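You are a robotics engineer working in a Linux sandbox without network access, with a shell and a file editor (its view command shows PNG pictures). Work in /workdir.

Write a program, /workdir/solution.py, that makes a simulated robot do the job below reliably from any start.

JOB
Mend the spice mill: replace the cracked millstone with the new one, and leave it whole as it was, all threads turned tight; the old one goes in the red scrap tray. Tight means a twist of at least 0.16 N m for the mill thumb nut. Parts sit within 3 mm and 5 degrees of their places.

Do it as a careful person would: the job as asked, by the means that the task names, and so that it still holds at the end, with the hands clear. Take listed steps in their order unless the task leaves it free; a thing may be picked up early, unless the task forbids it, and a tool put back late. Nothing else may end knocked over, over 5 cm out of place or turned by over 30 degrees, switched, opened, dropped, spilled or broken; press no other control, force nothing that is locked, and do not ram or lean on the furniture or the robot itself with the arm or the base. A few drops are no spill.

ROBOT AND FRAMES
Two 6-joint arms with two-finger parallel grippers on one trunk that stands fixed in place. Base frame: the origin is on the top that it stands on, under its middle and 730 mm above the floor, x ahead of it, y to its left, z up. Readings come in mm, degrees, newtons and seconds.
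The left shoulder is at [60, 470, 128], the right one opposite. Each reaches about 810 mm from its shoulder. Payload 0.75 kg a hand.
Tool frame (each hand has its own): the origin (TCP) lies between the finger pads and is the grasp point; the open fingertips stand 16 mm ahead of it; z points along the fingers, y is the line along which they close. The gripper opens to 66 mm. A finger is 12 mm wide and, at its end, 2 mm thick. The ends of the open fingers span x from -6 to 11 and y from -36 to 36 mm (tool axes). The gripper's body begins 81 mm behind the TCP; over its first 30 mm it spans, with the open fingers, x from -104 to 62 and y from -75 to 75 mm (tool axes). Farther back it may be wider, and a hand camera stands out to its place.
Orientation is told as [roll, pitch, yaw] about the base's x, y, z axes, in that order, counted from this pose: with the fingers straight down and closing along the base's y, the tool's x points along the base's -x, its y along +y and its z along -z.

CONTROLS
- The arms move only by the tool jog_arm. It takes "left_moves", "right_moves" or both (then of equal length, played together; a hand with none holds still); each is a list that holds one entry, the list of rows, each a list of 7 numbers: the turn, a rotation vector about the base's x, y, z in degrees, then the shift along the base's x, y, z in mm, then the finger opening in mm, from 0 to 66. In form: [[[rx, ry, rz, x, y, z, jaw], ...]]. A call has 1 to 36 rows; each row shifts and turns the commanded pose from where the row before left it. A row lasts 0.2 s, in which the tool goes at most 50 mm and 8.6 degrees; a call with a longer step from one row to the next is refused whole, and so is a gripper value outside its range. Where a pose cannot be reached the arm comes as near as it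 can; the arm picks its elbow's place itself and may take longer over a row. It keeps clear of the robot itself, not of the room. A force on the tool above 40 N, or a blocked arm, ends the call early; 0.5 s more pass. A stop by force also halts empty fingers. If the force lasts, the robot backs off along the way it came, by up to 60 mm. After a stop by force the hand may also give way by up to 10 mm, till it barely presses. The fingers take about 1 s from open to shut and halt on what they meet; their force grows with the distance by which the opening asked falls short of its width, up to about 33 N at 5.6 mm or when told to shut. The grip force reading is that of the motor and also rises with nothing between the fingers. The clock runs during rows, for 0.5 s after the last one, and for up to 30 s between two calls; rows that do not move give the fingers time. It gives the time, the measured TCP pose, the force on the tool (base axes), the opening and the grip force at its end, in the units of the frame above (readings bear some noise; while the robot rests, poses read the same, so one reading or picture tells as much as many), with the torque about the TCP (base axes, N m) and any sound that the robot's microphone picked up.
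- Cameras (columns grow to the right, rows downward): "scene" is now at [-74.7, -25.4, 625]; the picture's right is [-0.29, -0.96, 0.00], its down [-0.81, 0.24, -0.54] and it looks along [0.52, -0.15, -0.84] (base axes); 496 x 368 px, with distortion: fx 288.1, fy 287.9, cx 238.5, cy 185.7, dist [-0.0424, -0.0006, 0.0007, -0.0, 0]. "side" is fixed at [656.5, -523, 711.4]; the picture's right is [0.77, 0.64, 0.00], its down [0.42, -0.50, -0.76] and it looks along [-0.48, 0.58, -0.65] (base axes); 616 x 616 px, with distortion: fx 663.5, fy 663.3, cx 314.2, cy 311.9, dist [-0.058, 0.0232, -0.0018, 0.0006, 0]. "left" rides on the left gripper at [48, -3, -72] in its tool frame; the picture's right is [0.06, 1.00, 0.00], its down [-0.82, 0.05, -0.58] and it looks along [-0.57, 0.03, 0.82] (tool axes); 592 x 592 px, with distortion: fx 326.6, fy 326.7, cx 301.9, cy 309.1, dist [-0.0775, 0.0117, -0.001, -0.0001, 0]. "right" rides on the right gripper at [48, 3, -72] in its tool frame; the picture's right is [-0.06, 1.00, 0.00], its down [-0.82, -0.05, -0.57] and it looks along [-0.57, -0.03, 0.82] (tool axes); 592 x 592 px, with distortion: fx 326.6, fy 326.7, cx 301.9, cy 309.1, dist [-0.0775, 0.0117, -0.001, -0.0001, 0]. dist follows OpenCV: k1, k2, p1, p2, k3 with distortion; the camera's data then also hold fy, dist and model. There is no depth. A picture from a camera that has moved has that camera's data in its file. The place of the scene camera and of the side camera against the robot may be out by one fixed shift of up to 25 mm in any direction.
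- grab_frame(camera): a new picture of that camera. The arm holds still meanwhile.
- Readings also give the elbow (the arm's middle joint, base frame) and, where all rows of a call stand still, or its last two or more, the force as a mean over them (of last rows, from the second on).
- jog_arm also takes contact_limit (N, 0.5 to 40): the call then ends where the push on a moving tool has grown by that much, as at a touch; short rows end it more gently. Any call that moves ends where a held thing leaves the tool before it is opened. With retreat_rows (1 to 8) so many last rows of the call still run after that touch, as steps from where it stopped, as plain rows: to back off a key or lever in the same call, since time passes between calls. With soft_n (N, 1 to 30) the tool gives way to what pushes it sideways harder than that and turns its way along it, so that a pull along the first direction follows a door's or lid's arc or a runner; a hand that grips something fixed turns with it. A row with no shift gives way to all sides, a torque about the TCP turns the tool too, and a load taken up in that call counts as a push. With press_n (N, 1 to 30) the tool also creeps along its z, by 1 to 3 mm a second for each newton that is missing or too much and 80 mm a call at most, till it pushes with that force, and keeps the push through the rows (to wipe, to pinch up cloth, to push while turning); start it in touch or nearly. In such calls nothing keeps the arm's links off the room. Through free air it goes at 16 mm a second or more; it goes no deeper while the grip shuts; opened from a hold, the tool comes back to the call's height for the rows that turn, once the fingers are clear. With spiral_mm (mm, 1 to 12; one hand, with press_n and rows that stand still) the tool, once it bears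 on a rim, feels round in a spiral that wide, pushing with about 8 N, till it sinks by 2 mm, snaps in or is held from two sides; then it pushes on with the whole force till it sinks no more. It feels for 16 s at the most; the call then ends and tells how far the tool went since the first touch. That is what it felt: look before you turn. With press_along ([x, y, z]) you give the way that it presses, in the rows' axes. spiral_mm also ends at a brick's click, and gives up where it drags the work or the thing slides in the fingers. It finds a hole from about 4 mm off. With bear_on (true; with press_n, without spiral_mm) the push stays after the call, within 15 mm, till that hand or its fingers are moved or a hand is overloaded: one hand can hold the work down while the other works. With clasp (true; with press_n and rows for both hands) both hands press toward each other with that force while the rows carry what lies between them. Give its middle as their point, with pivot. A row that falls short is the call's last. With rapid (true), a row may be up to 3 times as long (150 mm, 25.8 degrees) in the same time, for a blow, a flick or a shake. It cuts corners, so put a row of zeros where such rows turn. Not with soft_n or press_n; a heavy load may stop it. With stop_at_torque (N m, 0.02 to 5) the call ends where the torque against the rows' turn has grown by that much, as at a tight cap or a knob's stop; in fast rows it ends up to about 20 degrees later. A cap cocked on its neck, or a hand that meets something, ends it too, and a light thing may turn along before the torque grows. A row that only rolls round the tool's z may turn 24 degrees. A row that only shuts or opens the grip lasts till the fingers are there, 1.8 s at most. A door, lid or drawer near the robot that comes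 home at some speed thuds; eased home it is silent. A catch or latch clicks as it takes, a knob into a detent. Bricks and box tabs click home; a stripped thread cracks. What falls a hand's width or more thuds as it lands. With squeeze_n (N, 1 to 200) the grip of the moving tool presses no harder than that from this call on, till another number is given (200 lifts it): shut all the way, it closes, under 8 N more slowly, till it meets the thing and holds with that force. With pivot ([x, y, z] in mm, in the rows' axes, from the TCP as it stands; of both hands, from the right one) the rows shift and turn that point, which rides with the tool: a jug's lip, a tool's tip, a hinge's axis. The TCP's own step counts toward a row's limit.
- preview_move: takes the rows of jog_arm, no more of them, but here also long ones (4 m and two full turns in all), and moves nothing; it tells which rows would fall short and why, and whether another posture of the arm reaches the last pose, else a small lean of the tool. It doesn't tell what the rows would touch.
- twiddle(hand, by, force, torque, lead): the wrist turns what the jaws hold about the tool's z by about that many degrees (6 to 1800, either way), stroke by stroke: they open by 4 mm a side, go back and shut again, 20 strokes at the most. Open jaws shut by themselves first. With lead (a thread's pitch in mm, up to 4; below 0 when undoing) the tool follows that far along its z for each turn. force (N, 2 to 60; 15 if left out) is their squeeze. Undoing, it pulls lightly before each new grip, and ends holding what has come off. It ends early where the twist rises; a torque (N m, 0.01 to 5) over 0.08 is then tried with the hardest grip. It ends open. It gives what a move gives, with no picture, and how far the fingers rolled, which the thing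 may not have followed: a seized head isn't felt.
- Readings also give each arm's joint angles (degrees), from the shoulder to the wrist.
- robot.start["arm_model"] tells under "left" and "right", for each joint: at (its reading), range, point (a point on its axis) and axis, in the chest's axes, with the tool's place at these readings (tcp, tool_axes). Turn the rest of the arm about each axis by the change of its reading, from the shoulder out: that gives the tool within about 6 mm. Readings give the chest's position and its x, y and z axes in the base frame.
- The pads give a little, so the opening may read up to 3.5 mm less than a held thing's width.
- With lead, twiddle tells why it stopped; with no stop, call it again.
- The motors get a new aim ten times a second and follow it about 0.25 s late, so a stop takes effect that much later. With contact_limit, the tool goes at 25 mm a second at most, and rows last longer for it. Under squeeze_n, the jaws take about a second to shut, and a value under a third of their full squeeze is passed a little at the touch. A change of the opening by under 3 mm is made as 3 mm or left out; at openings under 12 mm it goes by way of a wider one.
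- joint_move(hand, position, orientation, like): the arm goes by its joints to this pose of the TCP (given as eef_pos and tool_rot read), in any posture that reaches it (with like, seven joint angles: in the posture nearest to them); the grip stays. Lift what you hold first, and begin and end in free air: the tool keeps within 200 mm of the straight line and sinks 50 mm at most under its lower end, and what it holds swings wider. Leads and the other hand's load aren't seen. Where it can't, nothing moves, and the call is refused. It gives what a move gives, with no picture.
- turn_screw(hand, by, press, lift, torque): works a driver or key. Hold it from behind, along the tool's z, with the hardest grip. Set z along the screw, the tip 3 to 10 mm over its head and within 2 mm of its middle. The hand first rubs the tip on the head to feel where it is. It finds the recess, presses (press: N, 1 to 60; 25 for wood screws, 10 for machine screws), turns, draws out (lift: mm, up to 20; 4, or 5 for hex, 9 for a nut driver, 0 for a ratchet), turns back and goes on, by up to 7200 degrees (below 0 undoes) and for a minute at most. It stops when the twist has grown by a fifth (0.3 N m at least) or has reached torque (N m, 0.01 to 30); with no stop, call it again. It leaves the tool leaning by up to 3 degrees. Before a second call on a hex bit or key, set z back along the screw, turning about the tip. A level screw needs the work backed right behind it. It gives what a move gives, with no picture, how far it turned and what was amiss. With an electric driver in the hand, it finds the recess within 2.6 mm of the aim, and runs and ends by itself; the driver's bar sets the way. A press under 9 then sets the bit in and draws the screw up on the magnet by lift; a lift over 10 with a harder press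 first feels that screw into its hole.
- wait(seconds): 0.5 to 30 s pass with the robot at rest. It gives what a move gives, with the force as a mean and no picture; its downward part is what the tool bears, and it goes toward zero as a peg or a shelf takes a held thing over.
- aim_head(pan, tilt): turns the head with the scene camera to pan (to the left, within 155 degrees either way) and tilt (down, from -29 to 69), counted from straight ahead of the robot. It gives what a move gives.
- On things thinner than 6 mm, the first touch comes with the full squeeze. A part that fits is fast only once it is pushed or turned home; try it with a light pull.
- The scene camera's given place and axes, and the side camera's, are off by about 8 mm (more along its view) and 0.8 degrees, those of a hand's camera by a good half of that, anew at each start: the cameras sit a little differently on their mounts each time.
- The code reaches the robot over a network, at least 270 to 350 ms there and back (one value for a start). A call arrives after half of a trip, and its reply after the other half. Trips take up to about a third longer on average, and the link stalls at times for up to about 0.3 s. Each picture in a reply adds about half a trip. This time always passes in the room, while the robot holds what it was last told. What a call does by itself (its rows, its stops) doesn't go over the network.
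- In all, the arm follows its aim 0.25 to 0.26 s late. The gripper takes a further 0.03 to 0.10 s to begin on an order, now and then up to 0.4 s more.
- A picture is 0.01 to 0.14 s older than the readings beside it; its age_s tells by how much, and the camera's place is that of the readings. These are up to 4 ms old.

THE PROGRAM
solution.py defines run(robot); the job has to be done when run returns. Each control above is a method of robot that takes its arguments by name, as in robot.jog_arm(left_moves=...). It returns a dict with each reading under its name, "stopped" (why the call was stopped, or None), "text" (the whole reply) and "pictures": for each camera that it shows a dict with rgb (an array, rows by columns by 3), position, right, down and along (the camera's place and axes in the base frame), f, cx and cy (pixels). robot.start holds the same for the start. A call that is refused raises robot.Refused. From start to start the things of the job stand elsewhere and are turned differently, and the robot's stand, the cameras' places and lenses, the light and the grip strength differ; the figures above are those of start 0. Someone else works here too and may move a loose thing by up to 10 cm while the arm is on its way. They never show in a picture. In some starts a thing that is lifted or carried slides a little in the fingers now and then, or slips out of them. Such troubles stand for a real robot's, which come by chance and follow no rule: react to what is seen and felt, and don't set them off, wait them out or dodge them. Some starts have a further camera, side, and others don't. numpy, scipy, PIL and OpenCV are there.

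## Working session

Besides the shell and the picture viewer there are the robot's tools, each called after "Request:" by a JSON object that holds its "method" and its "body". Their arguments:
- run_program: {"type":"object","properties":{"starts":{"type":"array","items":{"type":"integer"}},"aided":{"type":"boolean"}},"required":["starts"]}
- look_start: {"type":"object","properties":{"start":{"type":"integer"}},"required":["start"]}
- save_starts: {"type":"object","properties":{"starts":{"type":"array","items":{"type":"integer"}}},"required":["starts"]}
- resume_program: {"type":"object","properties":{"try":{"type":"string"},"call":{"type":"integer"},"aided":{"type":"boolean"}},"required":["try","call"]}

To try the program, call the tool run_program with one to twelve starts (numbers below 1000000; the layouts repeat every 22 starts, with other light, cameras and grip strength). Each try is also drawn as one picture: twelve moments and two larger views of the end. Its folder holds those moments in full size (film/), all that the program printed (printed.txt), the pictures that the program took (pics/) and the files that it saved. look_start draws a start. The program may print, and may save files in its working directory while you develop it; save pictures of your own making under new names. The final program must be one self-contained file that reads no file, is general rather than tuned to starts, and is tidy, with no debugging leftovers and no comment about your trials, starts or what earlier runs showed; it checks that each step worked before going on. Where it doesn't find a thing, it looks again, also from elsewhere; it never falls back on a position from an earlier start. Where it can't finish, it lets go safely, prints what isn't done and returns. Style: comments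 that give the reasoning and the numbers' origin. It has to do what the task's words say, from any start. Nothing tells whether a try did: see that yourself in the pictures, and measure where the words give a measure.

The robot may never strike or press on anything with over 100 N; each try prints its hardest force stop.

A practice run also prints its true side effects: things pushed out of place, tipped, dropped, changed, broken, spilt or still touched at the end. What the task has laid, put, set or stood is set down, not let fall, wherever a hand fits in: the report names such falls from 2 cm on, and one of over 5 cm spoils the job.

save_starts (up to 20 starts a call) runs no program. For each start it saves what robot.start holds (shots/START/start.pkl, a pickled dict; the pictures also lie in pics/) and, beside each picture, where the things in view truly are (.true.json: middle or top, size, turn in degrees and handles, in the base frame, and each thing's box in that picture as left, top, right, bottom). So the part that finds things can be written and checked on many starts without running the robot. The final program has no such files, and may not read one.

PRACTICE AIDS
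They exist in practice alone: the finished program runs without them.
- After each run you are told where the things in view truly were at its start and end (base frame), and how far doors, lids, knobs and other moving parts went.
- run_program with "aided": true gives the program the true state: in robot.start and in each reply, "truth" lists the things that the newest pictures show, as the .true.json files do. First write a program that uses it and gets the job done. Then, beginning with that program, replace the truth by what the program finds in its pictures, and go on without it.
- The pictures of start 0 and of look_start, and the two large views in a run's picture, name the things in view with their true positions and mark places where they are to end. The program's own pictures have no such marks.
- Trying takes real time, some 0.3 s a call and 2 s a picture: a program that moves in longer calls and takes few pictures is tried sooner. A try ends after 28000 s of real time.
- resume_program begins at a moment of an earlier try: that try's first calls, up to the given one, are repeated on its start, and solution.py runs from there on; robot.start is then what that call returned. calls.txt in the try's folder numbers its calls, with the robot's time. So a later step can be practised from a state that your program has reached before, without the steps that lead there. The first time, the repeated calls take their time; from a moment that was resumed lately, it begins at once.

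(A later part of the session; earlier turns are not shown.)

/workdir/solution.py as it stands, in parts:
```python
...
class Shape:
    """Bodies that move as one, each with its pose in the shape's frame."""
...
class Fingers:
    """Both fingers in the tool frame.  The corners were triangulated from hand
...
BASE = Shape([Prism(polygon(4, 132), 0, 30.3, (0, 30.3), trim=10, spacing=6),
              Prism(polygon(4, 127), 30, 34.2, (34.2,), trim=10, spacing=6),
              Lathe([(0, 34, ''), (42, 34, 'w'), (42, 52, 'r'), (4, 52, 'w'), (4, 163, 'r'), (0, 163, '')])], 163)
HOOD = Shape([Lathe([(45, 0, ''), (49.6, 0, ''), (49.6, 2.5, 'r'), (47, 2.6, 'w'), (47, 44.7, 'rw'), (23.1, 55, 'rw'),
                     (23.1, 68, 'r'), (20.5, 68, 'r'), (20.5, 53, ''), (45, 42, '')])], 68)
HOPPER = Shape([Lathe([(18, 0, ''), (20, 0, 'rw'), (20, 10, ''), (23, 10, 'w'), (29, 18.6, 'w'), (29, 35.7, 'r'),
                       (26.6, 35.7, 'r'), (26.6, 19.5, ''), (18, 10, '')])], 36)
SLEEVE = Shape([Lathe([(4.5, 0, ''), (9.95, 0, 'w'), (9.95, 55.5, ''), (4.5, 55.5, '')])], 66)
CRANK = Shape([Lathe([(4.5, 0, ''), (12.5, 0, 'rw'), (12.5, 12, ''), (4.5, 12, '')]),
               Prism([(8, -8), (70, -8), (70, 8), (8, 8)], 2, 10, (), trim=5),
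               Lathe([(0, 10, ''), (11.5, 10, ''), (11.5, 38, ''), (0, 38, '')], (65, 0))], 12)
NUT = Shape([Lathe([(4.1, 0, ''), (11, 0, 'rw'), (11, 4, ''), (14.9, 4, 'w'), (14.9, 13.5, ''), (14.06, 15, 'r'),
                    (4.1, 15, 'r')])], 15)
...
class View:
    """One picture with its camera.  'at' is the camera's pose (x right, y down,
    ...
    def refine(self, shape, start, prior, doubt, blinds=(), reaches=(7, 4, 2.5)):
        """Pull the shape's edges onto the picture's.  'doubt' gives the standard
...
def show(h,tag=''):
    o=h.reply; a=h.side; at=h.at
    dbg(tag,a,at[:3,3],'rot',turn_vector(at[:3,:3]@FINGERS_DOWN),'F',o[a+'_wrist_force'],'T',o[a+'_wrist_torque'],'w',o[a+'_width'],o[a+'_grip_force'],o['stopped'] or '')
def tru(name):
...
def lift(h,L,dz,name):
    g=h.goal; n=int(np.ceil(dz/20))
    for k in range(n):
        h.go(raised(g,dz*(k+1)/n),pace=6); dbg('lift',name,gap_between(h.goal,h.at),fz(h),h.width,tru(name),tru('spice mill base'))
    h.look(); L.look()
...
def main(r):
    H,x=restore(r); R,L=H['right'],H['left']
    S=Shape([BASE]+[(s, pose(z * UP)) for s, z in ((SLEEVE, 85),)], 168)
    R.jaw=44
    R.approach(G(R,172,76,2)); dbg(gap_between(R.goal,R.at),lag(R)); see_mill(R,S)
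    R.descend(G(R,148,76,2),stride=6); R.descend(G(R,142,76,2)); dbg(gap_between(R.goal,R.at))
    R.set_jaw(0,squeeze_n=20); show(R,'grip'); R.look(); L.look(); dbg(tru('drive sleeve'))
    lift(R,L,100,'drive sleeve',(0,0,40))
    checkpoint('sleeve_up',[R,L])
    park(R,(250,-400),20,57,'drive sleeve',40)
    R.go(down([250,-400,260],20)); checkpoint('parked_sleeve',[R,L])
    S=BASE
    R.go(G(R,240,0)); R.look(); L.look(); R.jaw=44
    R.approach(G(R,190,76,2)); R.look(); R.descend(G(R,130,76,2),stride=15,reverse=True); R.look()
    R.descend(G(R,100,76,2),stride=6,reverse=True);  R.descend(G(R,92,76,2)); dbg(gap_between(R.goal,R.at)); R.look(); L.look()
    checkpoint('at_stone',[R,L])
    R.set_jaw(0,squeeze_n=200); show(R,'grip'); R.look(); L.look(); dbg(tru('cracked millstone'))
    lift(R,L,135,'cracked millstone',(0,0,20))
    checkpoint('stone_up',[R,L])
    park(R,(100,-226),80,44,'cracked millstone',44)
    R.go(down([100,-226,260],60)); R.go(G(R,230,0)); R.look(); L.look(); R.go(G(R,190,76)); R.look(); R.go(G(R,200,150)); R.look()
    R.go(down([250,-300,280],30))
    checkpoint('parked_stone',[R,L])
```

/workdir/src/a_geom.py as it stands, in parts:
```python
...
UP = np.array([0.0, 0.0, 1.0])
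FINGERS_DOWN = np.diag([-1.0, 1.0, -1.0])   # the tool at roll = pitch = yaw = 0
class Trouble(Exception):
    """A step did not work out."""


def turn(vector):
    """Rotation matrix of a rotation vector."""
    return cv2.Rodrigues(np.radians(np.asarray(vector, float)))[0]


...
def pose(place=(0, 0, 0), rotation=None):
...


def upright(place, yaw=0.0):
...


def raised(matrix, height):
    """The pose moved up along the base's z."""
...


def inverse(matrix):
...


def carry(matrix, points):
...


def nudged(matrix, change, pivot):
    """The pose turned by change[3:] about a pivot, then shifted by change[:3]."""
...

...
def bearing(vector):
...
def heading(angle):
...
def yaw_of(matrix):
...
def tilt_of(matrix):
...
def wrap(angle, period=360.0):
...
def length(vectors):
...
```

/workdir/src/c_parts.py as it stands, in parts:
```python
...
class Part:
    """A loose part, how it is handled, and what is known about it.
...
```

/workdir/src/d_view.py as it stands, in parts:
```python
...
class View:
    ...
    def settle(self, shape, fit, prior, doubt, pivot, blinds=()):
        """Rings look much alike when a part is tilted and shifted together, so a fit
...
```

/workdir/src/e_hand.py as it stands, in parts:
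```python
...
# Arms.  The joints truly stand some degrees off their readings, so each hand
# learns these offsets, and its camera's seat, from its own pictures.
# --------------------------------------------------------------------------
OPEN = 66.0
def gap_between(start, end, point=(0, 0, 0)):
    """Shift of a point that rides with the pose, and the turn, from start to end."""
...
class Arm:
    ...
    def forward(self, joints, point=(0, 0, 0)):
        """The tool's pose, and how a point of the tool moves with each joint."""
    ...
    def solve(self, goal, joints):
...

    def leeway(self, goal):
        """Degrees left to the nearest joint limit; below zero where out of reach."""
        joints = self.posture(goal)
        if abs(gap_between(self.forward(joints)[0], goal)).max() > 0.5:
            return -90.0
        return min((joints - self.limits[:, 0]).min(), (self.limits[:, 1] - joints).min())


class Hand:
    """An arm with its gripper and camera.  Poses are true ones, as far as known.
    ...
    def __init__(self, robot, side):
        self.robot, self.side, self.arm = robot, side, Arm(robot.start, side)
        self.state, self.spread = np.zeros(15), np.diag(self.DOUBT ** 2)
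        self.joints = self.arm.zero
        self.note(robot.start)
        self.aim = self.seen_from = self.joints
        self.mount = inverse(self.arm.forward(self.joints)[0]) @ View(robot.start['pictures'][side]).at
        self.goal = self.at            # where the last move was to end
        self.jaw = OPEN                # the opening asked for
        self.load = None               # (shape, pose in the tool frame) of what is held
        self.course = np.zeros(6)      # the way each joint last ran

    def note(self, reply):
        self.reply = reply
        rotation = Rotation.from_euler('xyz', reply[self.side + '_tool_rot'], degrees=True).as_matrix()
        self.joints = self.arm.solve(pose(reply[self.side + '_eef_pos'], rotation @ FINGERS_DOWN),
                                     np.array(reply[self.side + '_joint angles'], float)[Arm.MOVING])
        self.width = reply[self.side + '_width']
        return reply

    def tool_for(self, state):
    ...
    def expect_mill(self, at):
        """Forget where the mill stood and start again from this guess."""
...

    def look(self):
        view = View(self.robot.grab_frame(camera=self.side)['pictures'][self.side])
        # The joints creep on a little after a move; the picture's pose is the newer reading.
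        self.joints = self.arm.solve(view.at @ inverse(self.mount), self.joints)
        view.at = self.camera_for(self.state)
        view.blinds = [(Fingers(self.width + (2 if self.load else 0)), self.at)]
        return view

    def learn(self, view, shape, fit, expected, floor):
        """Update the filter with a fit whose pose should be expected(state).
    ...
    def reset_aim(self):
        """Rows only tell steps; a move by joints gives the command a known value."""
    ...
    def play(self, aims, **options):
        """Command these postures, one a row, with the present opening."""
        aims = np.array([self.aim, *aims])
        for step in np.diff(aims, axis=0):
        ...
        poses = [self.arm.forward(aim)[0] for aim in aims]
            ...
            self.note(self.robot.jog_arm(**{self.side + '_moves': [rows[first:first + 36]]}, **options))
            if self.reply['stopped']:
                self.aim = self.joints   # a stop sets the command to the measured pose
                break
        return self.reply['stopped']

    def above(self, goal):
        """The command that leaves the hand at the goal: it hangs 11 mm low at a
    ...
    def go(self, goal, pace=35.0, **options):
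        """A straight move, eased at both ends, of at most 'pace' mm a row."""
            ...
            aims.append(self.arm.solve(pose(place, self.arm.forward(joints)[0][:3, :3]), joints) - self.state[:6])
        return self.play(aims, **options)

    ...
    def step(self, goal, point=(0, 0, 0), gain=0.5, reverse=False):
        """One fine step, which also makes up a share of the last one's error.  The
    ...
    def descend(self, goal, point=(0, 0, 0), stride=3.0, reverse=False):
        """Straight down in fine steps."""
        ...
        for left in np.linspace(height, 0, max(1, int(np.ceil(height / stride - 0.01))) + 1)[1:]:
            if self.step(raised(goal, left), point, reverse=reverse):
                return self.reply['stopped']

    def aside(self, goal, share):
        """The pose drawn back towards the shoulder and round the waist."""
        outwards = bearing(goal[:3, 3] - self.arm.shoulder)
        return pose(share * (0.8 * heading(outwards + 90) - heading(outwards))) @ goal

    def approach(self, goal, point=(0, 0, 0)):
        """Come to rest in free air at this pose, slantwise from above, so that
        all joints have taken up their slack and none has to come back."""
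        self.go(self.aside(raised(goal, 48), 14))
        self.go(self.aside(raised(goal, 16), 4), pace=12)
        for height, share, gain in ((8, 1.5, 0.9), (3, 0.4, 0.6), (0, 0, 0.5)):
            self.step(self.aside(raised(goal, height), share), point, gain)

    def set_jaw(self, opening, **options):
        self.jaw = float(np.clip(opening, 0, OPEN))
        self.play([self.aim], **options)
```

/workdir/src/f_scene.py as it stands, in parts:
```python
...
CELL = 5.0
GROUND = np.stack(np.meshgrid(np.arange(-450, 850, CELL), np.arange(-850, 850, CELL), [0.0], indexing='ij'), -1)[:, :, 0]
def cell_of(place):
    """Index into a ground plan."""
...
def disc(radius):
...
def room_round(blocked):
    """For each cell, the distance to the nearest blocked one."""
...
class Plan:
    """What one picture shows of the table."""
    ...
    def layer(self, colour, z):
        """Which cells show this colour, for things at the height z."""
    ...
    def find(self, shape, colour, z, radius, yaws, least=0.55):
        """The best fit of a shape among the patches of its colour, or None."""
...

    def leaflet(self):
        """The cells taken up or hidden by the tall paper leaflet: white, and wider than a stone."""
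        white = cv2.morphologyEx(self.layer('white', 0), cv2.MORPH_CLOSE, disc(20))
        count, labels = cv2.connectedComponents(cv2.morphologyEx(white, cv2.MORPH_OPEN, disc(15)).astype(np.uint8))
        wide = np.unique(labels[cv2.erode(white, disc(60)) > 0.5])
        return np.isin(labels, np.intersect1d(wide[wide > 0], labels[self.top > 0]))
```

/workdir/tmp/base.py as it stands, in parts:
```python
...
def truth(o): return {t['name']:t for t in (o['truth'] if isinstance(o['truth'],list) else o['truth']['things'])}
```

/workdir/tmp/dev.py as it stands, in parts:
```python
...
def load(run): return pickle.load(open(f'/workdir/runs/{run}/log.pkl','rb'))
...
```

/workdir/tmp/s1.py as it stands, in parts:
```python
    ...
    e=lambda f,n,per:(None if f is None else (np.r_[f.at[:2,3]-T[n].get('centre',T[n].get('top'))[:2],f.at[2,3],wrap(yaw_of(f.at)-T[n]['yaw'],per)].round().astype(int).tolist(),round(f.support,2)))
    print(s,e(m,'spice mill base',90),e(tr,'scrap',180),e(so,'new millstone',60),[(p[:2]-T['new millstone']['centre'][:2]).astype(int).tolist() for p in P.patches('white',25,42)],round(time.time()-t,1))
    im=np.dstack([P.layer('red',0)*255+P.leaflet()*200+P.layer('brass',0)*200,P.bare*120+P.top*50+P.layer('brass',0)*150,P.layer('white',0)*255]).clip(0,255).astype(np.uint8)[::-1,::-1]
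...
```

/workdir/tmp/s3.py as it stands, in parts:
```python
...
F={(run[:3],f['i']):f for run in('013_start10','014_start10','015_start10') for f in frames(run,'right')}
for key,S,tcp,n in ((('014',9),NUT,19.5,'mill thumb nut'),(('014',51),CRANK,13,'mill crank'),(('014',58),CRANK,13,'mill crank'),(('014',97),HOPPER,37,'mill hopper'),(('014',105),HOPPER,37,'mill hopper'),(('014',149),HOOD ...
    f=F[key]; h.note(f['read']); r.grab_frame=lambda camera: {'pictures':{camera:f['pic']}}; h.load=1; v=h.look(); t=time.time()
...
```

View /workdir/tmp/m.png

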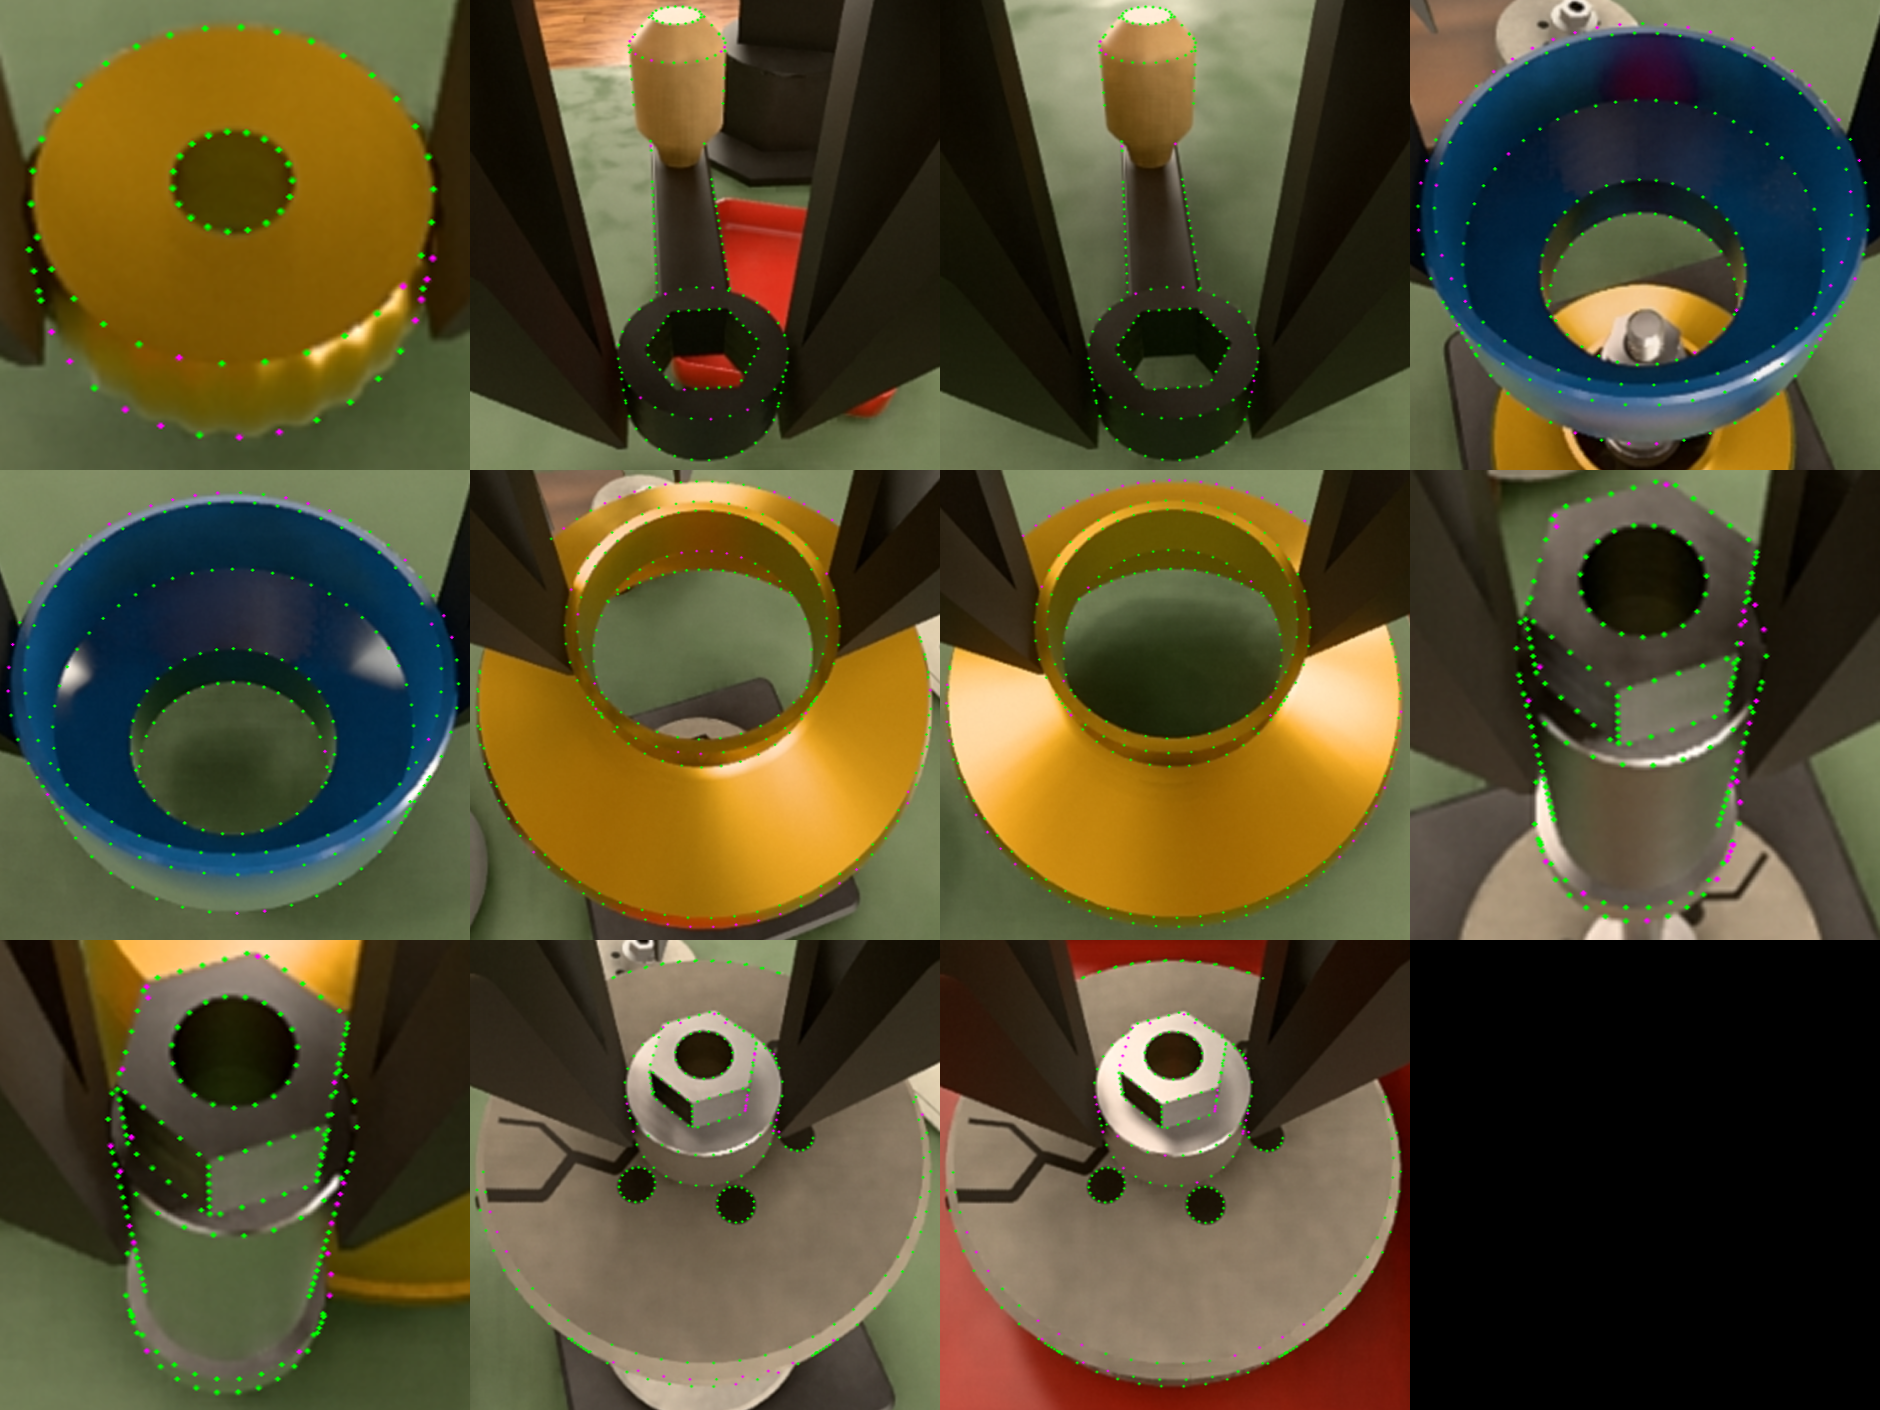

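```bash
cd /workdir; python3 - <<'E'
s=open('src/f_scene.py').read()
a=s.index("    def leaflet(self):")
s=s[:a]+'''    def leaflet(self):
        """The cells taken up or hidden by the tall paper leaflet: white, and twice a stone's size."""
        white = cv2.morphologyEx(self.layer('white', 0), cv2.MORPH_CLOSE, disc(20))
        labels = cv2.connectedComponents(cv2.morphologyEx(white, cv2.MORPH_OPEN, disc(15)).astype(np.uint8))[1]
        on_table = np.bincount(labels[self.top > 0], minlength=labels.max() + 1) * CELL ** 2
        return (on_table[labels] > 11000) & (labels > 0)
'''
open('src/f_scene.py','w').write(s)

s=open('src/e_hand.py').read()
s=s.replace("""        self.load = None               # (shape, pose in the tool frame) of what is held
""","""        self.load = None               # the part that is held
        self.grip = None               # its pose in the tool frame
        self.trained = False           # whether the offsets have been learnt
""")
s=s.replace("""        self.width = reply[self.side + '_width']
""","""        self.width = reply[self.side + '_width']
        self.twist = float(np.dot(reply[self.side + '_wrist_torque'], (rotation @ FINGERS_DOWN)[:, 2]))
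""")
s=s.replace('''    def leeway(self, goal):''','''    def stretch(self, goal):
        """From the shoulder to the wrist; the arm is straight at 605 mm."""
        return length(carry(goal, [0, 0, -200]) - self.shoulder)

    def stance(self, place, point, lean=0.0, roll=0.0):
        """The pose that brings a point of the tool to a place, with the fingers
        down but leaning away from the shoulder, and the last joint at 'roll'."""
        outwards = bearing(place - self.shoulder)
        rotation = turn(-lean * heading(outwards + 90)) @ turn((outwards - roll) * UP) @ FINGERS_DOWN
        return pose(place - rotation @ point, rotation)

    def lean_for(self, places, point):
        """The least lean that keeps the elbow bent at all these places."""
        return next((lean for lean in range(0, 45, 5)
                     if all(self.stretch(self.stance(place, point, lean)) < 575 for place in places)), 45)

    def leeway(self, goal):''')
s=s.replace('''            if self.reply['stopped']:
                self.aim = self.joints   # a stop sets the command to the measured pose
                break
        return self.reply['stopped']
''','''            if self.reply['stopped']:
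                self.aim = self.joints   # a stop sets the command to the measured pose
                raise Halted(self.reply['stopped'])
''')
s=s.replace("return self.play(","self.play(")
s=s.replace('''            if self.step(raised(goal, left), point, reverse=reverse):
                return self.reply['stopped']
''','''            self.step(raised(goal, left), point, reverse=reverse)

    def rise(self, height, point=(0, 0, 0)):
        """Straight up: short steps while the joints reverse, then longer ones."""
        start, risen = self.at, 0.0
        self.goal = start
        for stride in (3, 3, 4, 5, 7, *[10] * int(height / 10)):
            if risen < height:
                risen = min(height, risen + stride)
                self.step(raised(start, risen), point, reverse=True)
                dbg(' rise', risen, gap_between(self.goal, self.at, point), fz(self))
                if self.goal[2, 3] - self.at[2, 3] > 7:
                    raise Trouble('the hand is held back')

    def shove(self, changes, point=(0, 0, 0)):
        """Move the command alone, by each of these changes from where it is now."""
        command, aims = self.arm.forward(self.aim + self.state[:6])[0], [self.aim + self.state[:6]]
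        for change in np.array(changes, float):
            aims.append(self.arm.solve(nudged(command, change, carry(command, point)), aims[-1]))
        self.play(np.array(aims[1:]) - self.state[:6])

    @property
    def hang(self):
        """How far the hand is below its command."""
        return self.arm.forward(self.aim)[0][2, 3] - self.arm.forward(self.joints)[0][2, 3]
''')
open('src/e_hand.py','w').write(s)
s=open('src/a_geom.py').read()
s=s.replace('''    """A step did not work out."""
''','''    """A step did not work out."""


class Halted(Trouble):
    """The robot itself ended a move."""
''')
open('src/a_geom.py','w').write(s)
E
cat > src/g_job.py <<'E'


# --------------------------------------------------------------------------
# The job.
# --------------------------------------------------------------------------

PAD = np.array([2.0, 0.0, 11.0])   # where the pads bear, in the tool frame: they toe in at their tips
CLEAR = SPINDLE_TOP + 16           # a height that passes over the spindle and the crank's knob
LOW = 90.0                         # a height that passes over the parts on the table
PITCH = 1.25                       # of the spindle's thread
THREAD_START = 160.6               # the height of the nut's underside at which it comes free


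class Job:

    def __init__(self, robot):
        self.robot = robot
        self.hands = [Hand(robot, side) for side in ('left', 'right')]
        self.hand = None
        self.old_stone = Part('cracked millstone', STONE, 52, 29, 26, 200, (163,), 60)
        self.new_stone = Part('new millstone', STONE, 52, 29, 26, 200, (163,), 60)
        self.sleeve = Part('drive sleeve', SLEEVE, 85, 44, 20, 200, (154, 93), 60)
        self.hood = Part('mill hood', HOOD, 33.8, 62, 46, 200, (72, 52))
        self.hopper = Part('mill hopper', HOPPER, 92, 26, 57.4, 15, (102,))
        self.crank = Part('mill crank', CRANK, 140.3, 6.5, 26, 200, (151,), 360)
        self.nut = Part('mill thumb nut', NUT, 152.8, 8, 30, 200, (163,))
        self.fitted = [self.old_stone, self.sleeve, self.hood, self.hopper, self.crank, self.nut]
        self.crank_yaw = None     # the way the crank points, in the mill's frame
        self.mill = None          # the mill as the scene camera sees it
        self.leaflet = None       # for each cell, the distance to the leaflet

    # ---- Seeing ----

    def mill_shape(self, without=()):
        return Shape([BASE] + [(part.shape, part.on_mill) for part in self.fitted if part not in without], 163)

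    def survey(self):
        """The table from the scene camera, moved so that the mill is where the working hand knows it."""
        view = View(self.robot.grab_frame(camera='scene')['pictures']['scene'])
        if self.hand:
            view.at = pose(self.hand.scene_shift) @ view.at
        return Plan(view)

    def find_things(self):
        self.robot.aim_head(pan=0, tilt=68)
        plan = self.survey()
        mill = plan.find(self.mill_shape([self.crank]), 'brass', 70, 52, range(0, 90, 15))
        tray = plan.find(TRAY, 'red', 15, 78, range(0, 180, 15))
        stone = plan.find(STONE, 'white', 25, 42, (0, 20, 40))
        if not (mill and tray and stone):
            raise Trouble('not everything is in view')
        dbg('scene', mill.at[:3, 3], mill.support, tray.at[:3, 3], tray.support, stone.at[:3, 3], stone.support)
        self.mill, self.tray, self.new_stone.at = mill.at, tray.at, stone.at
        self.leaflet = room_round(plan.leaflet())

    def see_fingers(self, view):
        """The fingers in the hand's picture tell how its camera sits."""
        hand, fingers = self.hand, Fingers(self.hand.width)
        view.blinds = []
        fit = view.refine(fingers, hand.at, hand.at, (4, 4, 4, 0.5, 0.5, 0.5), reaches=(22, 12, 6, 3, 2))
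        dbg(' fingers', gap_between(hand.at, fit.at), fit.support)
        if fit.support > 0.5:
            hand.learn(view, fingers, fit, hand.tool_for, (0.3, 0.3, 0.4, 0.15, 0.15, 0.15))
        view.blinds = [(fingers, hand.at)]

    def see_mill(self, view, doubt=3.0, without=()):
        """Fit the mill, expected within about 'doubt' mm, and learn from it."""
        hand, shape = self.hand, self.mill_shape(without)
        doubts = (doubt,) * 3 + (1 + doubt / 5,) * 3
        fit = max((view.find(shape, raised(hand.mill, lift), doubts, 2.5 * doubt)
                   for lift in ((0, -doubt, doubt) if doubt > 5 else (0,))), key=lambda fit: fit.score)
        dbg(' mill', gap_between(hand.mill, fit.at, 150 * UP), fit.support, fit.count, tru('spice mill base'))
        if fit.support < 0.5 or fit.count < 40:
            return False
        hand.learn(view, shape, fit, hand.mill_for, (0.3, 0.3, 0.5, 0.2, 0.2, 0.3))
        return True

    def see_part(self, view, part, guess, within, yaws=(0,), blinds=(), slant=3):
        doubt = (max(within, 2),) * 2 + (4, slant, slant, 8 if len(yaws) == 1 else 180)
        fit = view.find(part.shape, guess, doubt, within, yaws, blinds, tries=4)
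        fit = view.settle(part.shape, fit, guess, doubt, part.hold * UP, blinds)
        dbg(' part', part.name, fit.at[:3, 3], gap_between(guess, fit.at), fit.support, fit.count, tru(part.name))
        return fit if fit.support > 0.55 and fit.count > 30 else None

    def see_on_mill(self, view, part, yaws=(0,)):
        """Measure how a part sits on the mill."""
        mill = self.hand.mill
        fit = self.see_part(view, part, mill @ part.on_mill, 3, yaws, [(self.mill_shape([part]), mill)])
        if fit:
            part.on_mill = inverse(mill) @ fit.at
        return fit

    def see_load(self):
        """Look, and measure how the held part sits in the fingers."""
        hand, part = self.hand, self.hand.load
        view, guess, doubt = hand.look(), hand.at @ hand.grip, (3, 3, 3, 6, 6, 6)
        fit = view.refine(part.shape, guess, guess, doubt, reaches=(12, 6, 2.5))
        fit = view.settle(part.shape, fit, guess, doubt, part.hold * UP)
        dbg(' load', part.name, gap_between(guess, fit.at), fit.support, fit.count, (inverse(hand.at) @ fit.at)[:3, 3], np.degrees((inverse(hand.at) @ fit.at)[:2, 2]), tru(part.name))
        if fit.support < 0.5:
            raise Trouble(f'the {part.name} is not in the hand')
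        hand.grip = inverse(hand.at) @ fit.at
        view.blinds.append((part.shape, fit.at))
        return view

    # ---- Getting about ----

    def rest(self, hand):
        """Straight ahead of its shoulder and high up, an arm is out of the way and out of the picture."""
        goal = hand.arm.stance(hand.arm.shoulder * [1, 1, 0] + [330, 0, 320], np.zeros(3))
        if length(hand.at[:2, 3] - goal[:2, 3]) > 60:
            up = raised(hand.at, max(0, 320 - hand.at[2, 3]))
            if hand.arm.stretch(up) < 580:
                hand.go(up)
            hand.go(goal)

    def underside(self, at):
        """The height of the lowest point of the fingers and their load."""
        hand = self.hand
        tips = carry(at, [0, 0, 20])[2]
        return min(tips, (at @ hand.grip)[2, 3] - 3) if hand.load else tips

    def travel(self, goal):
        """Up, then across, to above the goal or to the goal itself if that is high enough."""
        hand = self.hand
        start, end = hand.at[:3, 3], goal[:3, 3]
        if length((end - start)[:2]) < 30 and length(gap_between(hand.at, goal)[3:]) < 20:
            return
        way = start + np.linspace(0, 1, 20)[:, None] * (end - start)
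        level = CLEAR if length((way - hand.mill[:3, 3])[:, :2]).min() < 150 else LOW
        if self.underside(hand.at) < level - 8:
            hand.go(raised(hand.at, level - self.underside(hand.at)), pace=20)
        hand.go(raised(goal, max(0, level - self.underside(goal))))

    def approach(self, goal, point=(0, 0, 0)):
        self.travel(self.hand.aside(raised(goal, 48), 14))
        self.hand.approach(goal, point)
        dbg(' approach', gap_between(goal, self.hand.at, point))

    def overlook(self, roll=0.0, height=135.0):
        """Look at the whole mill from above."""
        hand, middle, point = self.hand, carry(self.hand.mill, 90 * UP), np.array([-15, 0, height])
        goal = hand.arm.stance(middle, point, hand.arm.lean_for([middle + 15 * UP], point + [15, 0, 0]), roll)
        self.travel(goal)
        if abs(gap_between(hand.goal, goal)).max() > 0.1:
            hand.go(goal, pace=20)
        return hand.look()

    def use(self, hand):
        """Bring this hand to the mill, and the other away.  The first time, it
        looks from four sides with three openings to learn its offsets."""
        if hand is self.hand:
            return
        known = self.hand.mill if self.hand else upright(self.mill[:3, 3] * [1, 1, 0], yaw_of(self.mill))
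        if self.hand:
            self.rest(self.hand)
        self.hand = hand
        dbg('USE', hand.side)
        unknown = [self.crank] if self.crank_yaw is None else []
        if hand.trained:
            hand.loosen(5)
            if not self.see_mill(self.overlook(), 6):
                raise Trouble('the mill is not in view')
            return
        hand.expect_mill(known)
        for roll, height, opening, doubt in ((0, 160, 30, 15), (65, 145, 50, 5), (-65, 145, 66, 5), (0, 130, 66, 3)):
            hand.jaw = opening
            view = self.overlook(roll, height)
            self.see_fingers(view)
            if not self.see_mill(view, doubt, unknown):
                raise Trouble('the mill is not in view')
        hand.trained, hand.scene_shift = True, hand.mill[:3, 3] - self.mill[:3, 3]
        dbg(' state', hand.state)
        if unknown:
            view = self.overlook(0, 160)
            self.see_mill(view, 3, unknown)
            if not self.see_on_mill(view, self.crank, range(0, 360, 10)):
                raise Trouble('the crank is not in view')
            self.crank_yaw = yaw_of(self.crank.on_mill)
            for part in (self.old_stone, self.sleeve):
                part.on_mill = upright(part.seat * UP, self.crank_yaw)

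    def hand_for(self, *places):
        """The hand with the shortest way to the farthest place, unless the leaflet stands in it."""
        def cost(hand):
            ways = [np.linspace(hand.arm.shoulder, place, 30) for place in places]
            return max(length((way[-1] - way[0])[:2]) + 1000 * (self.leaflet[cell_of(way)].min() < 30) for way in ways)
        return min(self.hands, key=cost)

    def free_spot(self):
        """Bare table for a part and the fingers round it, in easy reach and near the mill."""
        hand = self.hand
        room = room_round(~self.survey().bare)
        reach, far = (length((GROUND - place)[..., :2]) for place in (hand.arm.shoulder, hand.mill[:3, 3]))
        # The gripper's body needs 130 mm from tall things: the leaflet, the mill, the robot's post.
        spots = GROUND[(room > 45) & (reach > 220) & (reach < 500) & (far > 150) & (length(GROUND) > 140)]
        if not len(spots):
            raise Trouble('there is no free place on the table')
        cells = cell_of(spots)
        ways = [np.linspace(start, spots, 12) for start in (hand.arm.shoulder, hand.mill[:3, 3])]
        tall = np.minimum(self.leaflet[cell_of(ways[0])].min(0), self.leaflet[cell_of(ways[1][4:])].min(0))
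        inner = length((ways[1] - hand.arm.shoulder)[..., :2]).min(0)
        cost = (far[cells] + abs(reach[cells] - 350) + 30 * np.maximum(0, 75 - room[cells])
                + 10 * np.maximum(0, 130 - tall) + 10 * np.maximum(0, 210 - inner))
        dbg(' spot', spots[cost.argmin()], room[cells][cost.argmin()], tall[cost.argmin()], cost.min())
        return spots[cost.argmin()]

    # ---- Taking and letting go ----

    def pad(self, part):
        """The nut is held on the roll axis, so that it can be turned."""
        return PAD - [1.2, 0, 0] if part is self.nut else PAD

    def grasp(self, part, at, lean, roll=0.0):
        """The tool's pose for holding a part that has this pose."""
        arm, place = self.hand.arm, carry(at, part.hold * UP)
        if part is self.crank:
            # Along the crank, or up to 25 degrees off where the last joint would be at its stop.
            roll = np.clip(wrap(bearing(place - arm.shoulder) - yaw_of(at)), -155, 155)
        slant = np.cross(UP, at[:3, 2])
        return nudged(arm.stance(place, self.pad(part), lean, roll), np.r_[0, 0, 0, np.degrees(slant)], place)

    def lean(self, part, *places):
        """The lean at which the hand can take a part over the spindle and to these places."""
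        over = carry(self.hand.mill, (SPINDLE_TOP + part.hold + 55) * UP)
        places = [over] + [place * [1, 1, 0] + (part.hold + 80) * UP for place in places]
        return 0 if part in (self.nut, self.crank) else self.hand.arm.lean_for(places, PAD)

    def hover(self, part):
        """How far above the grasp the fingertips are well over the part's top."""
        return part.shape.height - part.hold + 13

    def close(self, part, at):
        hand = self.hand
        hand.set_jaw(0, squeeze_n=part.squeeze)
        dbg(' close', part.name, gap_between(hand.goal, hand.at), hand.width, hand.reply[hand.side + '_grip_force'])
        if not -4.5 < hand.width - part.width < 2:
            raise Trouble(f'the fingers did not close on the {part.name}')
        hand.load, hand.grip = part, inverse(hand.at) @ at

    def open(self):
        hand = self.hand
        part, hand.load = hand.load, None
        hand.set_jaw(part.width + 18)

    def reach_on_mill(self, part, lean=0, roll=0.0):
        """Bring the open fingers round a part on the mill; gives the part's pose."""
        hand = self.hand
        hand.jaw = min(OPEN, part.width + 20)

        def where():
            return hand.mill @ upright(part.on_mill[:3, 3], yaw_of(part.on_mill))

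        self.approach(raised(self.grasp(part, where(), lean, roll), self.hover(part)), PAD)
        view = hand.look()
        if not self.see_mill(view) or not self.see_on_mill(view, part):
            raise Trouble(f'the {part.name} is not in view')
        goal = self.grasp(part, where(), lean, roll)
        hand.descend(raised(goal, 6), PAD, stride=6)
        hand.descend(goal, PAD)
        return hand.mill @ part.on_mill

    def take_off(self, part, lean):
        """Lift a part off the spindle."""
        dbg('TAKE OFF', part.name, lean)
        hand = self.hand
        self.close(part, self.reach_on_mill(part, lean))
        self.fitted.remove(part)
        hand.rise(SPINDLE_TOP + 8 - part.seat, hand.grip[:3, 3])
        self.see_load()
        hand.loosen(1.5)

    def find_on_table(self, part):
        """Look for a part where it was last seen, and round about."""
        hand = self.hand
        place, point = carry(part.at, part.shape.height * UP), np.array([-25, 0, 115])
        goal = hand.arm.stance(place, point, hand.arm.lean_for([place], point))
        self.travel(goal)
        if abs(gap_between(hand.goal, goal)).max() > 0.1:
            hand.go(goal, pace=20)
        view = hand.look()
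        guess = upright(part.at[:3, 3], yaw_of(part.at))
        yaws = range(0, part.period or 1, 15)
        for within in (25, 120):
            fit = self.see_part(view, part, guess, within, yaws, slant=10 if part is self.new_stone else 3)
            if fit:
                part.at = fit.at
                return
        raise Trouble(f'the {part.name} is not in view')

    def pick_up(self, part, lean):
        dbg('PICK UP', part.name, lean)
        hand = self.hand
        hand.jaw = OPEN
        self.find_on_table(part)
        hand.jaw = min(OPEN, part.width + 20)
        goal = self.grasp(part, part.at, lean)
        self.approach(pose(self.hover(part) * part.at[:3, 2]) @ goal, PAD)
        fit = self.see_part(hand.look(), part, part.at, 6)
        if not fit or length(fit.at[:2, 3] - part.at[:2, 3]) > 6:
            raise Trouble(f'the {part.name} has moved')
        part.at = fit.at
        goal = self.grasp(part, part.at, lean)
        for left in (*np.arange(self.hover(part) - 5, 7, -5), 6, 3, 0):
            hand.step(pose(left * part.at[:3, 2]) @ goal, PAD)
        self.close(part, part.at)
        hand.rise(15, PAD)
        self.see_load()

    def lower(self, at, tight, last):
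        """Lower the held part along the z of the pose 'at', slowly near the heights
        in 'tight', down to the height 'last'.  Gives the height at which it was held up."""
        hand = self.hand
        mouth, line = hand.grip[:3, 3], at @ inverse(hand.grip)
        height = hand.goal[2, 3] - line[2, 3]
        while height > last:
            height -= np.clip(min([height - z - 4 for z in tight if height > z - 4.5], default=0), 1.5, 5)
            hand.step(raised(line, height), mouth)
            behind = gap_between(hand.goal, hand.at, mouth)[2]
            dbg(' lower', height, gap_between(hand.goal, hand.at, mouth), fz(hand), hand.hang)
            if behind > 2:
                # A joint may just have stuck; then a little more push sets it going.
                hand.step(hand.goal, mouth)
                dbg(' again', height, gap_between(hand.goal, hand.at, mouth), fz(hand), hand.hang)
                if gap_between(hand.goal, hand.at, mouth)[2] > behind - 0.6:
                    return height + behind
        return None

    def held_as(self, place, yaw=None, period=None):
        """The held part's pose upright at a place, with the hand facing away from its
        shoulder, or as nearly so as the wanted yaw, give or take whole periods, allows."""
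        hand = self.hand
        natural = (yaw_of(hand.at @ hand.grip) + bearing(place - hand.arm.shoulder)
                   - bearing(hand.at[:3, 1]) + 90)
        return upright(place, natural + (wrap(yaw - natural, period) if period else 0))

    def let_go(self):
        """Take the push off, so that the hand does not drop, then open and rise clear."""
        hand, part = self.hand, self.hand.load
        hand.shove([[0, 0, 1.5 * max(0, hand.at[2, 3] - hand.goal[2, 3]), 0, 0, 0]])
        at = hand.at @ hand.grip
        self.open()
        dbg(' opened', gap_between(at, hand.at @ hand.grip), tru(part.name))
        hand.go(raised(hand.at, self.hover(part) + 15), pace=10)
        return at

    def set_down(self, place, floor=0.0):
        hand, part = self.hand, self.hand.load
        dbg('SET DOWN', part.name, place)
        place = place * [1, 1, 0]
        if part is self.crank:
            place = place - 30 * heading(bearing(place - hand.arm.shoulder))
        self.approach(raised(self.held_as(place), floor + 16) @ inverse(hand.grip), hand.grip[:3, 3])
        self.see_load()
        height = self.lower(self.held_as(place), (floor + 4, floor - 3), floor - 12)
        dbg(' touched', height)
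        if height is None:
            raise Trouble(f'the {part.name} did not touch down')
        part.at = self.let_go()
        fit = self.see_part(hand.look(), part, part.at, 6)
        if not fit:
            raise Trouble(f'the {part.name} does not stand where it was put')
        part.at = fit.at

    # ---- Putting parts on ----

    def seat_for(self, part):
        """The held part's pose on the spindle's axis, at the height zero."""
        hand, below = self.hand, self.fitted[-1] if self.fitted else None
        yaw, place = self.crank_yaw, np.zeros(3)
        if part in (self.sleeve, self.crank):
            below = self.sleeve if part is self.crank else self.new_stone
            yaw += wrap(yaw_of(below.on_mill) - yaw, 60)
        if part is self.crank:
            place = carry(below.on_mill, 66 * UP) * [1, 1, 0]
        if part is self.hopper:
            place = carry(below.on_mill, 68 * UP) * [1, 1, 0]
        return self.held_as(carry(hand.mill, place), yaw + yaw_of(hand.mill), part.period)

    def wiggle(self, part, height):
        """Pressing lightly, feel about for the way in; True once the part sinks."""
        hand = self.hand
        mouth, start = hand.grip[:3, 3], (hand.at @ hand.grip)[2, 3]
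        angles = np.arange(1, 17) * np.pi / 4
        for size in (1, 2, 3):
            sway = np.sin(angles / 2) * (3 * size if part.period else 0)
            radius = np.r_[0.5, np.ones(14), 0] * size * 1.3
            hand.shove(np.column_stack([radius * np.cos(angles), radius * np.sin(angles), np.zeros((16, 3)), sway]), mouth)
            dbg(' wiggle', size, gap_between(hand.goal, hand.at, mouth), fz(hand))
            if (hand.at @ hand.grip)[2, 3] < start - 1.2:
                return True
        return False

    def put_on(self, part):
        dbg('PUT ON', part.name)
        hand = self.hand
        seat = THREAD_START if part is self.nut else part.seat
        hover = max(SPINDLE_TOP + 5, part.tight[0] + 9)
        if part.shape in (STONE, HOOD):
            # These hide the mill, so it is looked at from a step round the waist.
            at = self.seat_for(part)
            aside = raised(at, CLEAR + 8)
            self.travel(nudged(aside, np.r_[0, 0, 0, 0, 0, np.degrees(85 / length((at[:3, 3] - hand.arm.shoulder)[:2]))],
                               hand.arm.shoulder) @ inverse(hand.grip))
            self.see_mill(self.see_load())
        for attempt in range(8):
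            self.approach(raised(self.seat_for(part), hover) @ inverse(hand.grip), hand.grip[:3, 3])
            self.see_mill(self.see_load(), 2)
            at = self.seat_for(part)
            if attempt > 1:
                at = pose(0.9 * heading(attempt * 137)) @ at
            for _ in range(5):
                height = self.lower(at, (*part.tight, seat), seat - 6)
                dbg(' held up at', height)
                if height is None:
                    raise Trouble(f'the {part.name} did not touch down')
                view = self.see_load()
                self.see_mill(view, 2)
                now = inverse(hand.mill) @ hand.at @ hand.grip
                dbg(' on mill', now[:3, 3], np.degrees(now[:2, 2]), yaw_of(now), 'to seat', gap_between(self.seat_for(part), hand.at @ hand.grip))
                if now[2, 3] < seat + (1.2 if part is self.nut else 2.5):
                    part.on_mill = now
                    return
                if not self.wiggle(part, height):
                    break
                hand.goal = hand.at
                at = upright((hand.at @ hand.grip)[:3, 3] * [1, 1, 0], yaw_of(hand.at @ hand.grip))
            hand.rise(hover + 3 - (hand.at @ hand.grip)[2, 3], hand.grip[:3, 3])
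        raise Trouble(f'the {part.name} does not go on')

    def fit(self, part):
        hand = self.hand
        self.put_on(part)
        self.let_go()
        self.fitted.append(part)
        hand.loosen(1.5)
        hand.jaw = OPEN
        view = self.overlook()
        self.see_mill(view, 3, [part])
        self.see_on_mill(view, part)
        dbg(' SEATED', part.name, part.on_mill[:3, 3] - part.seat * UP, tilt_of(part.on_mill), wrap(yaw_of(part.on_mill) - self.crank_yaw, part.period or 1))

    # ---- The nut ----

    def regrip(self, roll, squeeze, height):
        """Open, wind the last joint to 'roll', come back onto the axis, and close again."""
        hand = self.hand
        self.open()
        hand.roll(roll - hand.aim[5])
        view = hand.look()
        self.see_mill(view, 2, [self.nut])
        self.see_on_mill(view, self.nut)
        place = carry(hand.mill, (height + self.nut.hold) * UP)
        goal = hand.goal = hand.arm.stance(place, self.pad(self.nut), 0, roll)
        dbg(' regrip', gap_between(goal, hand.at, PAD), self.nut.on_mill[:3, 3])
        for _ in range(3):
            if length(gap_between(hand.at, goal, PAD)[:3] * [1, 1, 0.4]) > 0.8:
                hand.step(goal, PAD, reverse=True)
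                dbg('  centre', gap_between(goal, hand.at, PAD))
        hand.set_jaw(0, squeeze_n=squeeze)
        hand.load, hand.grip = self.nut, inverse(hand.at) @ hand.mill @ self.nut.on_mill

    def undo_nut(self):
        dbg('UNDO')
        hand, nut = self.hand, self.nut
        self.close(nut, self.reach_on_mill(nut, 0, 150))
        for _ in range(4):
            hand.roll(-10, pace=4)
            dbg(' break', hand.twist, hand.width, fz(hand), tru(nut.name))
        hand.roll(-250)
        for stroke in range(7):
            self.regrip(165 if stroke == 6 else 145, 15, nut.seat + 1 + 0.8 * stroke)
            hand.roll(-330 if stroke == 6 else -290)
            dbg(' stroke', stroke, hand.twist, fz(hand), tru(nut.name))
        hand.rise(6, PAD)
        hand.rise(8, PAD)
        self.fitted.remove(nut)
        self.see_load()

    def do_up_nut(self):
        hand, nut = self.hand, self.nut
        self.put_on(nut)
        self.fitted.append(nut)
        hand.roll(165 - hand.aim[5])
        for stroke in range(14):
            dbg(' stroke', stroke, hand.twist, fz(hand), (hand.at @ hand.grip)[2, 3], tru(nut.name))
            self.regrip(-150, 15, min(nut.on_mill[2, 3], THREAD_START))
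            left = (nut.on_mill[2, 3] - nut.seat) / PITCH * 360
            dbg(' left', left)
            if left < 200:
                break
            hand.shove([[0, 0, -1, 0, 0, 0]])
            hand.roll(min(300, left - 130))
        hand.set_jaw(0, squeeze_n=200)
        free = []
        while True:
            if hand.aim[5] > 150:
                self.regrip(-150, 200, nut.seat)
            hand.roll(12 if not free or hand.twist > np.median(free) - 0.05 else 3, pace=6)
            free.append(hand.twist)
            dbg(' tighten', hand.joints[5], hand.aim[5] - hand.joints[5], hand.twist, hand.width, fz(hand))
            if abs(hand.twist - free[0]) > 0.24 or len(free) > 60:
                break
        hand.roll(-2)
        self.open()
        hand.go(raised(hand.at, 40), pace=10)

    # ---- From start to end ----

    def run(self):
        for hand in self.hands:
            hand.reset_aim()
            self.rest(hand)
        self.find_things()
        mill = self.mill[:3, 3]
        main = self.hand_for(mill)
        self.use(main)
        self.undo_nut()
        self.set_down(self.free_spot())
        for part in (self.crank, self.hopper, self.hood, self.sleeve):
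            self.take_off(part, self.lean(part))
            self.set_down(self.free_spot())
        self.use(self.hand_for(mill, self.tray[:3, 3]))
        tray = self.tray[:3, 3] + self.hand.scene_shift
        self.take_off(self.old_stone, self.lean(self.old_stone, tray))
        self.set_down(tray, TRAY_FLOOR)
        self.use(self.hand_for(mill, self.new_stone.at[:3, 3]))
        self.new_stone.at = upright((self.new_stone.at[:3, 3] + self.hand.scene_shift) * [1, 1, 0] + 6 * UP)
        self.pick_up(self.new_stone, self.lean(self.new_stone, self.new_stone.at[:3, 3]))
        self.fit(self.new_stone)
        self.use(main)
        for part in (self.sleeve, self.hood, self.hopper, self.crank):
            self.pick_up(part, self.lean(part))
            self.fit(part)
        self.pick_up(self.nut, 0)
        self.do_up_nut()
        self.see_mill(self.overlook())
        self.rest(self.hand)
E
python3 - <<'E'
s=open('/workdir/src/e_hand.py').read()
s=s.replace('''    def look(self):''','''    def loosen(self, by):
        """The mill may have been nudged by about this many mm and half as many degrees."""
        self.spread[12:, 12:] += np.diag(np.square([by, by, by / 2]))

    def look(self):''')
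s=s.replace("""        self.trained = False           # whether the offsets have been learnt
""","""        self.trained = False           # whether the offsets have been learnt
        self.scene_shift = np.zeros(3) # from the scene camera's places to this hand's
""")
open('/workdir/src/e_hand.py','w').write(s)
E
cat > tmp/harness.py <<'E'


# ---- dev harness ----
import pickle, time, traceback, zlib
np.set_printoptions(suppress=True,precision=1,linewidth=250)
class Log:
    def __init__(s,robot):
        s.r=robot; s.start=robot.start; s.last=robot.start; s.log=[('start',{},robot.start)]; s.Refused=robot.Refused; s.out=open('out.txt','w'); s.n=0; s.truth={t['name']:t for t in robot.start.get('truth',[])}
    def __getattr__(s,n):
        f=getattr(s.r,n)
        def g(**k):
            o=f(**k); s.n+=1
            s.log.append((n,k,{**o,'pictures':{c:{**p,'rgb':cv2.imencode('.png',p['rgb'])[1]} for c,p in o.get('pictures',{}).items()}}))
            if 'left_eef_pos' in o: s.last=o
            if 'truth' in o: s.truth.update({t['name']:t for t in o['truth']})
            if o.get('stopped'): dbg('STOPPED',o['stopped'])
            if 'sound' in o and o['sound']: dbg('SOUND',o['sound'])
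            return o
        return g
    def save(s): pickle.dump(s.log,open('log.pkl','wb')); s.out.flush()
LOG=None
def dbg(*a):
    print(f'[{LOG.n} {LOG.last["clock"]:.0f}s]',*[round(float(x),2) if isinstance(x,(float,np.floating)) else x for x in a],file=LOG.out,flush=True)
def fz(h): return np.array(h.reply[h.side+'_wrist_force']).round().astype(int)
def tru(name):
    t=LOG.truth.get(name)
    return '' if not t else 'T'+str([*[int(x) for x in t.get('centre',t.get('top'))],int(t['yaw']),t.get('tilt')]).replace(' ','')
def run(robot):
    global LOG
    LOG=Log(robot)
    try: main(LOG)
    except Exception: print(traceback.format_exc()[-1200:]); dbg(traceback.format_exc()[-1200:])
    finally: LOG.save()
def main(r): Job(r).run()
E
cat > tmp/mk.py <<'E'
import sys,glob
src=''.join(open(f).read() for f in sorted(glob.glob('/workdir/src/[a-y]_*.py')))
open('/workdir/solution.py','w').write(src+open('/workdir/tmp/harness.py').read()+''.join(open(f).read() for f in sys.argv[1:]))
compile(open('/workdir/solution.py').read(),'s','exec')
E
python3 tmp/mk.py; python3 -m pyflakes solution.py 2>&1 | head; python3 - <<'E'
import pickle
L=pickle.load(open('/workdir/runs/015_start10/log.pkl','rb'))
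print([k for k in L[3][2]]); print(L[3][2]['text'][:1500])
E
```

```text
python3.13: No module named pyflakes
['stopped', 'text', 'clock', 'left_eef_pos', 'left_tool_rot', 'left_wrist_force', 'left_wrist_torque', 'left_width', 'left_grip_force', 'left_joint angles', 'left_elbow', 'right_eef_pos', 'right_tool_rot', 'right_wrist_force', 'right_wrist_torque', 'right_width', 'right_grip_force', 'right_joint angles', 'right_elbow', "right joints allow a turn about the tool's z of", 'chest position', 'chest axes', 'head pan, tilt', 'stops so far', 'stopped in row 14 (right hand)', 'truth', 'pictures']
clock: 516.2
left_eef_pos: [160.2, 121.0, 126.7]
left_tool_rot: [-2.9, -41.1, -88.9]
left_wrist_force: [-0.7, 0.5, -1.6]
left_wrist_torque: [-0.08, -0.05, 0.07]
left_width: 66.0
left_grip_force: 0.0
left_joint angles: [63.7, -13.6, 0.0, 135.1, 43.3, 28.2, -59.6]
left_elbow: [54.1, 482.1, 433.9]
right_eef_pos: [132.0, 16.7, 192.5]
right_tool_rot: [-0.7, 0.8, 83.3]
right_wrist_force: [-0.3, -0.3, -0.4]
right_wrist_torque: [-0.11, 0.0, 0.01]
right_width: 44.0
right_grip_force: 0.1
right_joint angles: [81.9, 28.7, 0.0, 55.7, -0.8, 96.4, -1.6]
right_elbow: [88.1, -276.0, 362.8]
right joints allow a turn about the tool's z of: [170.0, -170.0]
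chest position: [0.0, 0.0, 127.9]
chest axes: [[1.0, 0.0, 0.0], [0.0, 1.0, 0.0], [0.0, 0.0, 1.0]]
head pan, tilt: [-20.3, 68.8]
stops so far: 1, the hardest at 40 N
stopped in row 14 (right hand): the force on the tool passed its limit at 40 N (the readings are from after the stop) (hand on the other arm); the commanded pose is now the measured one
```

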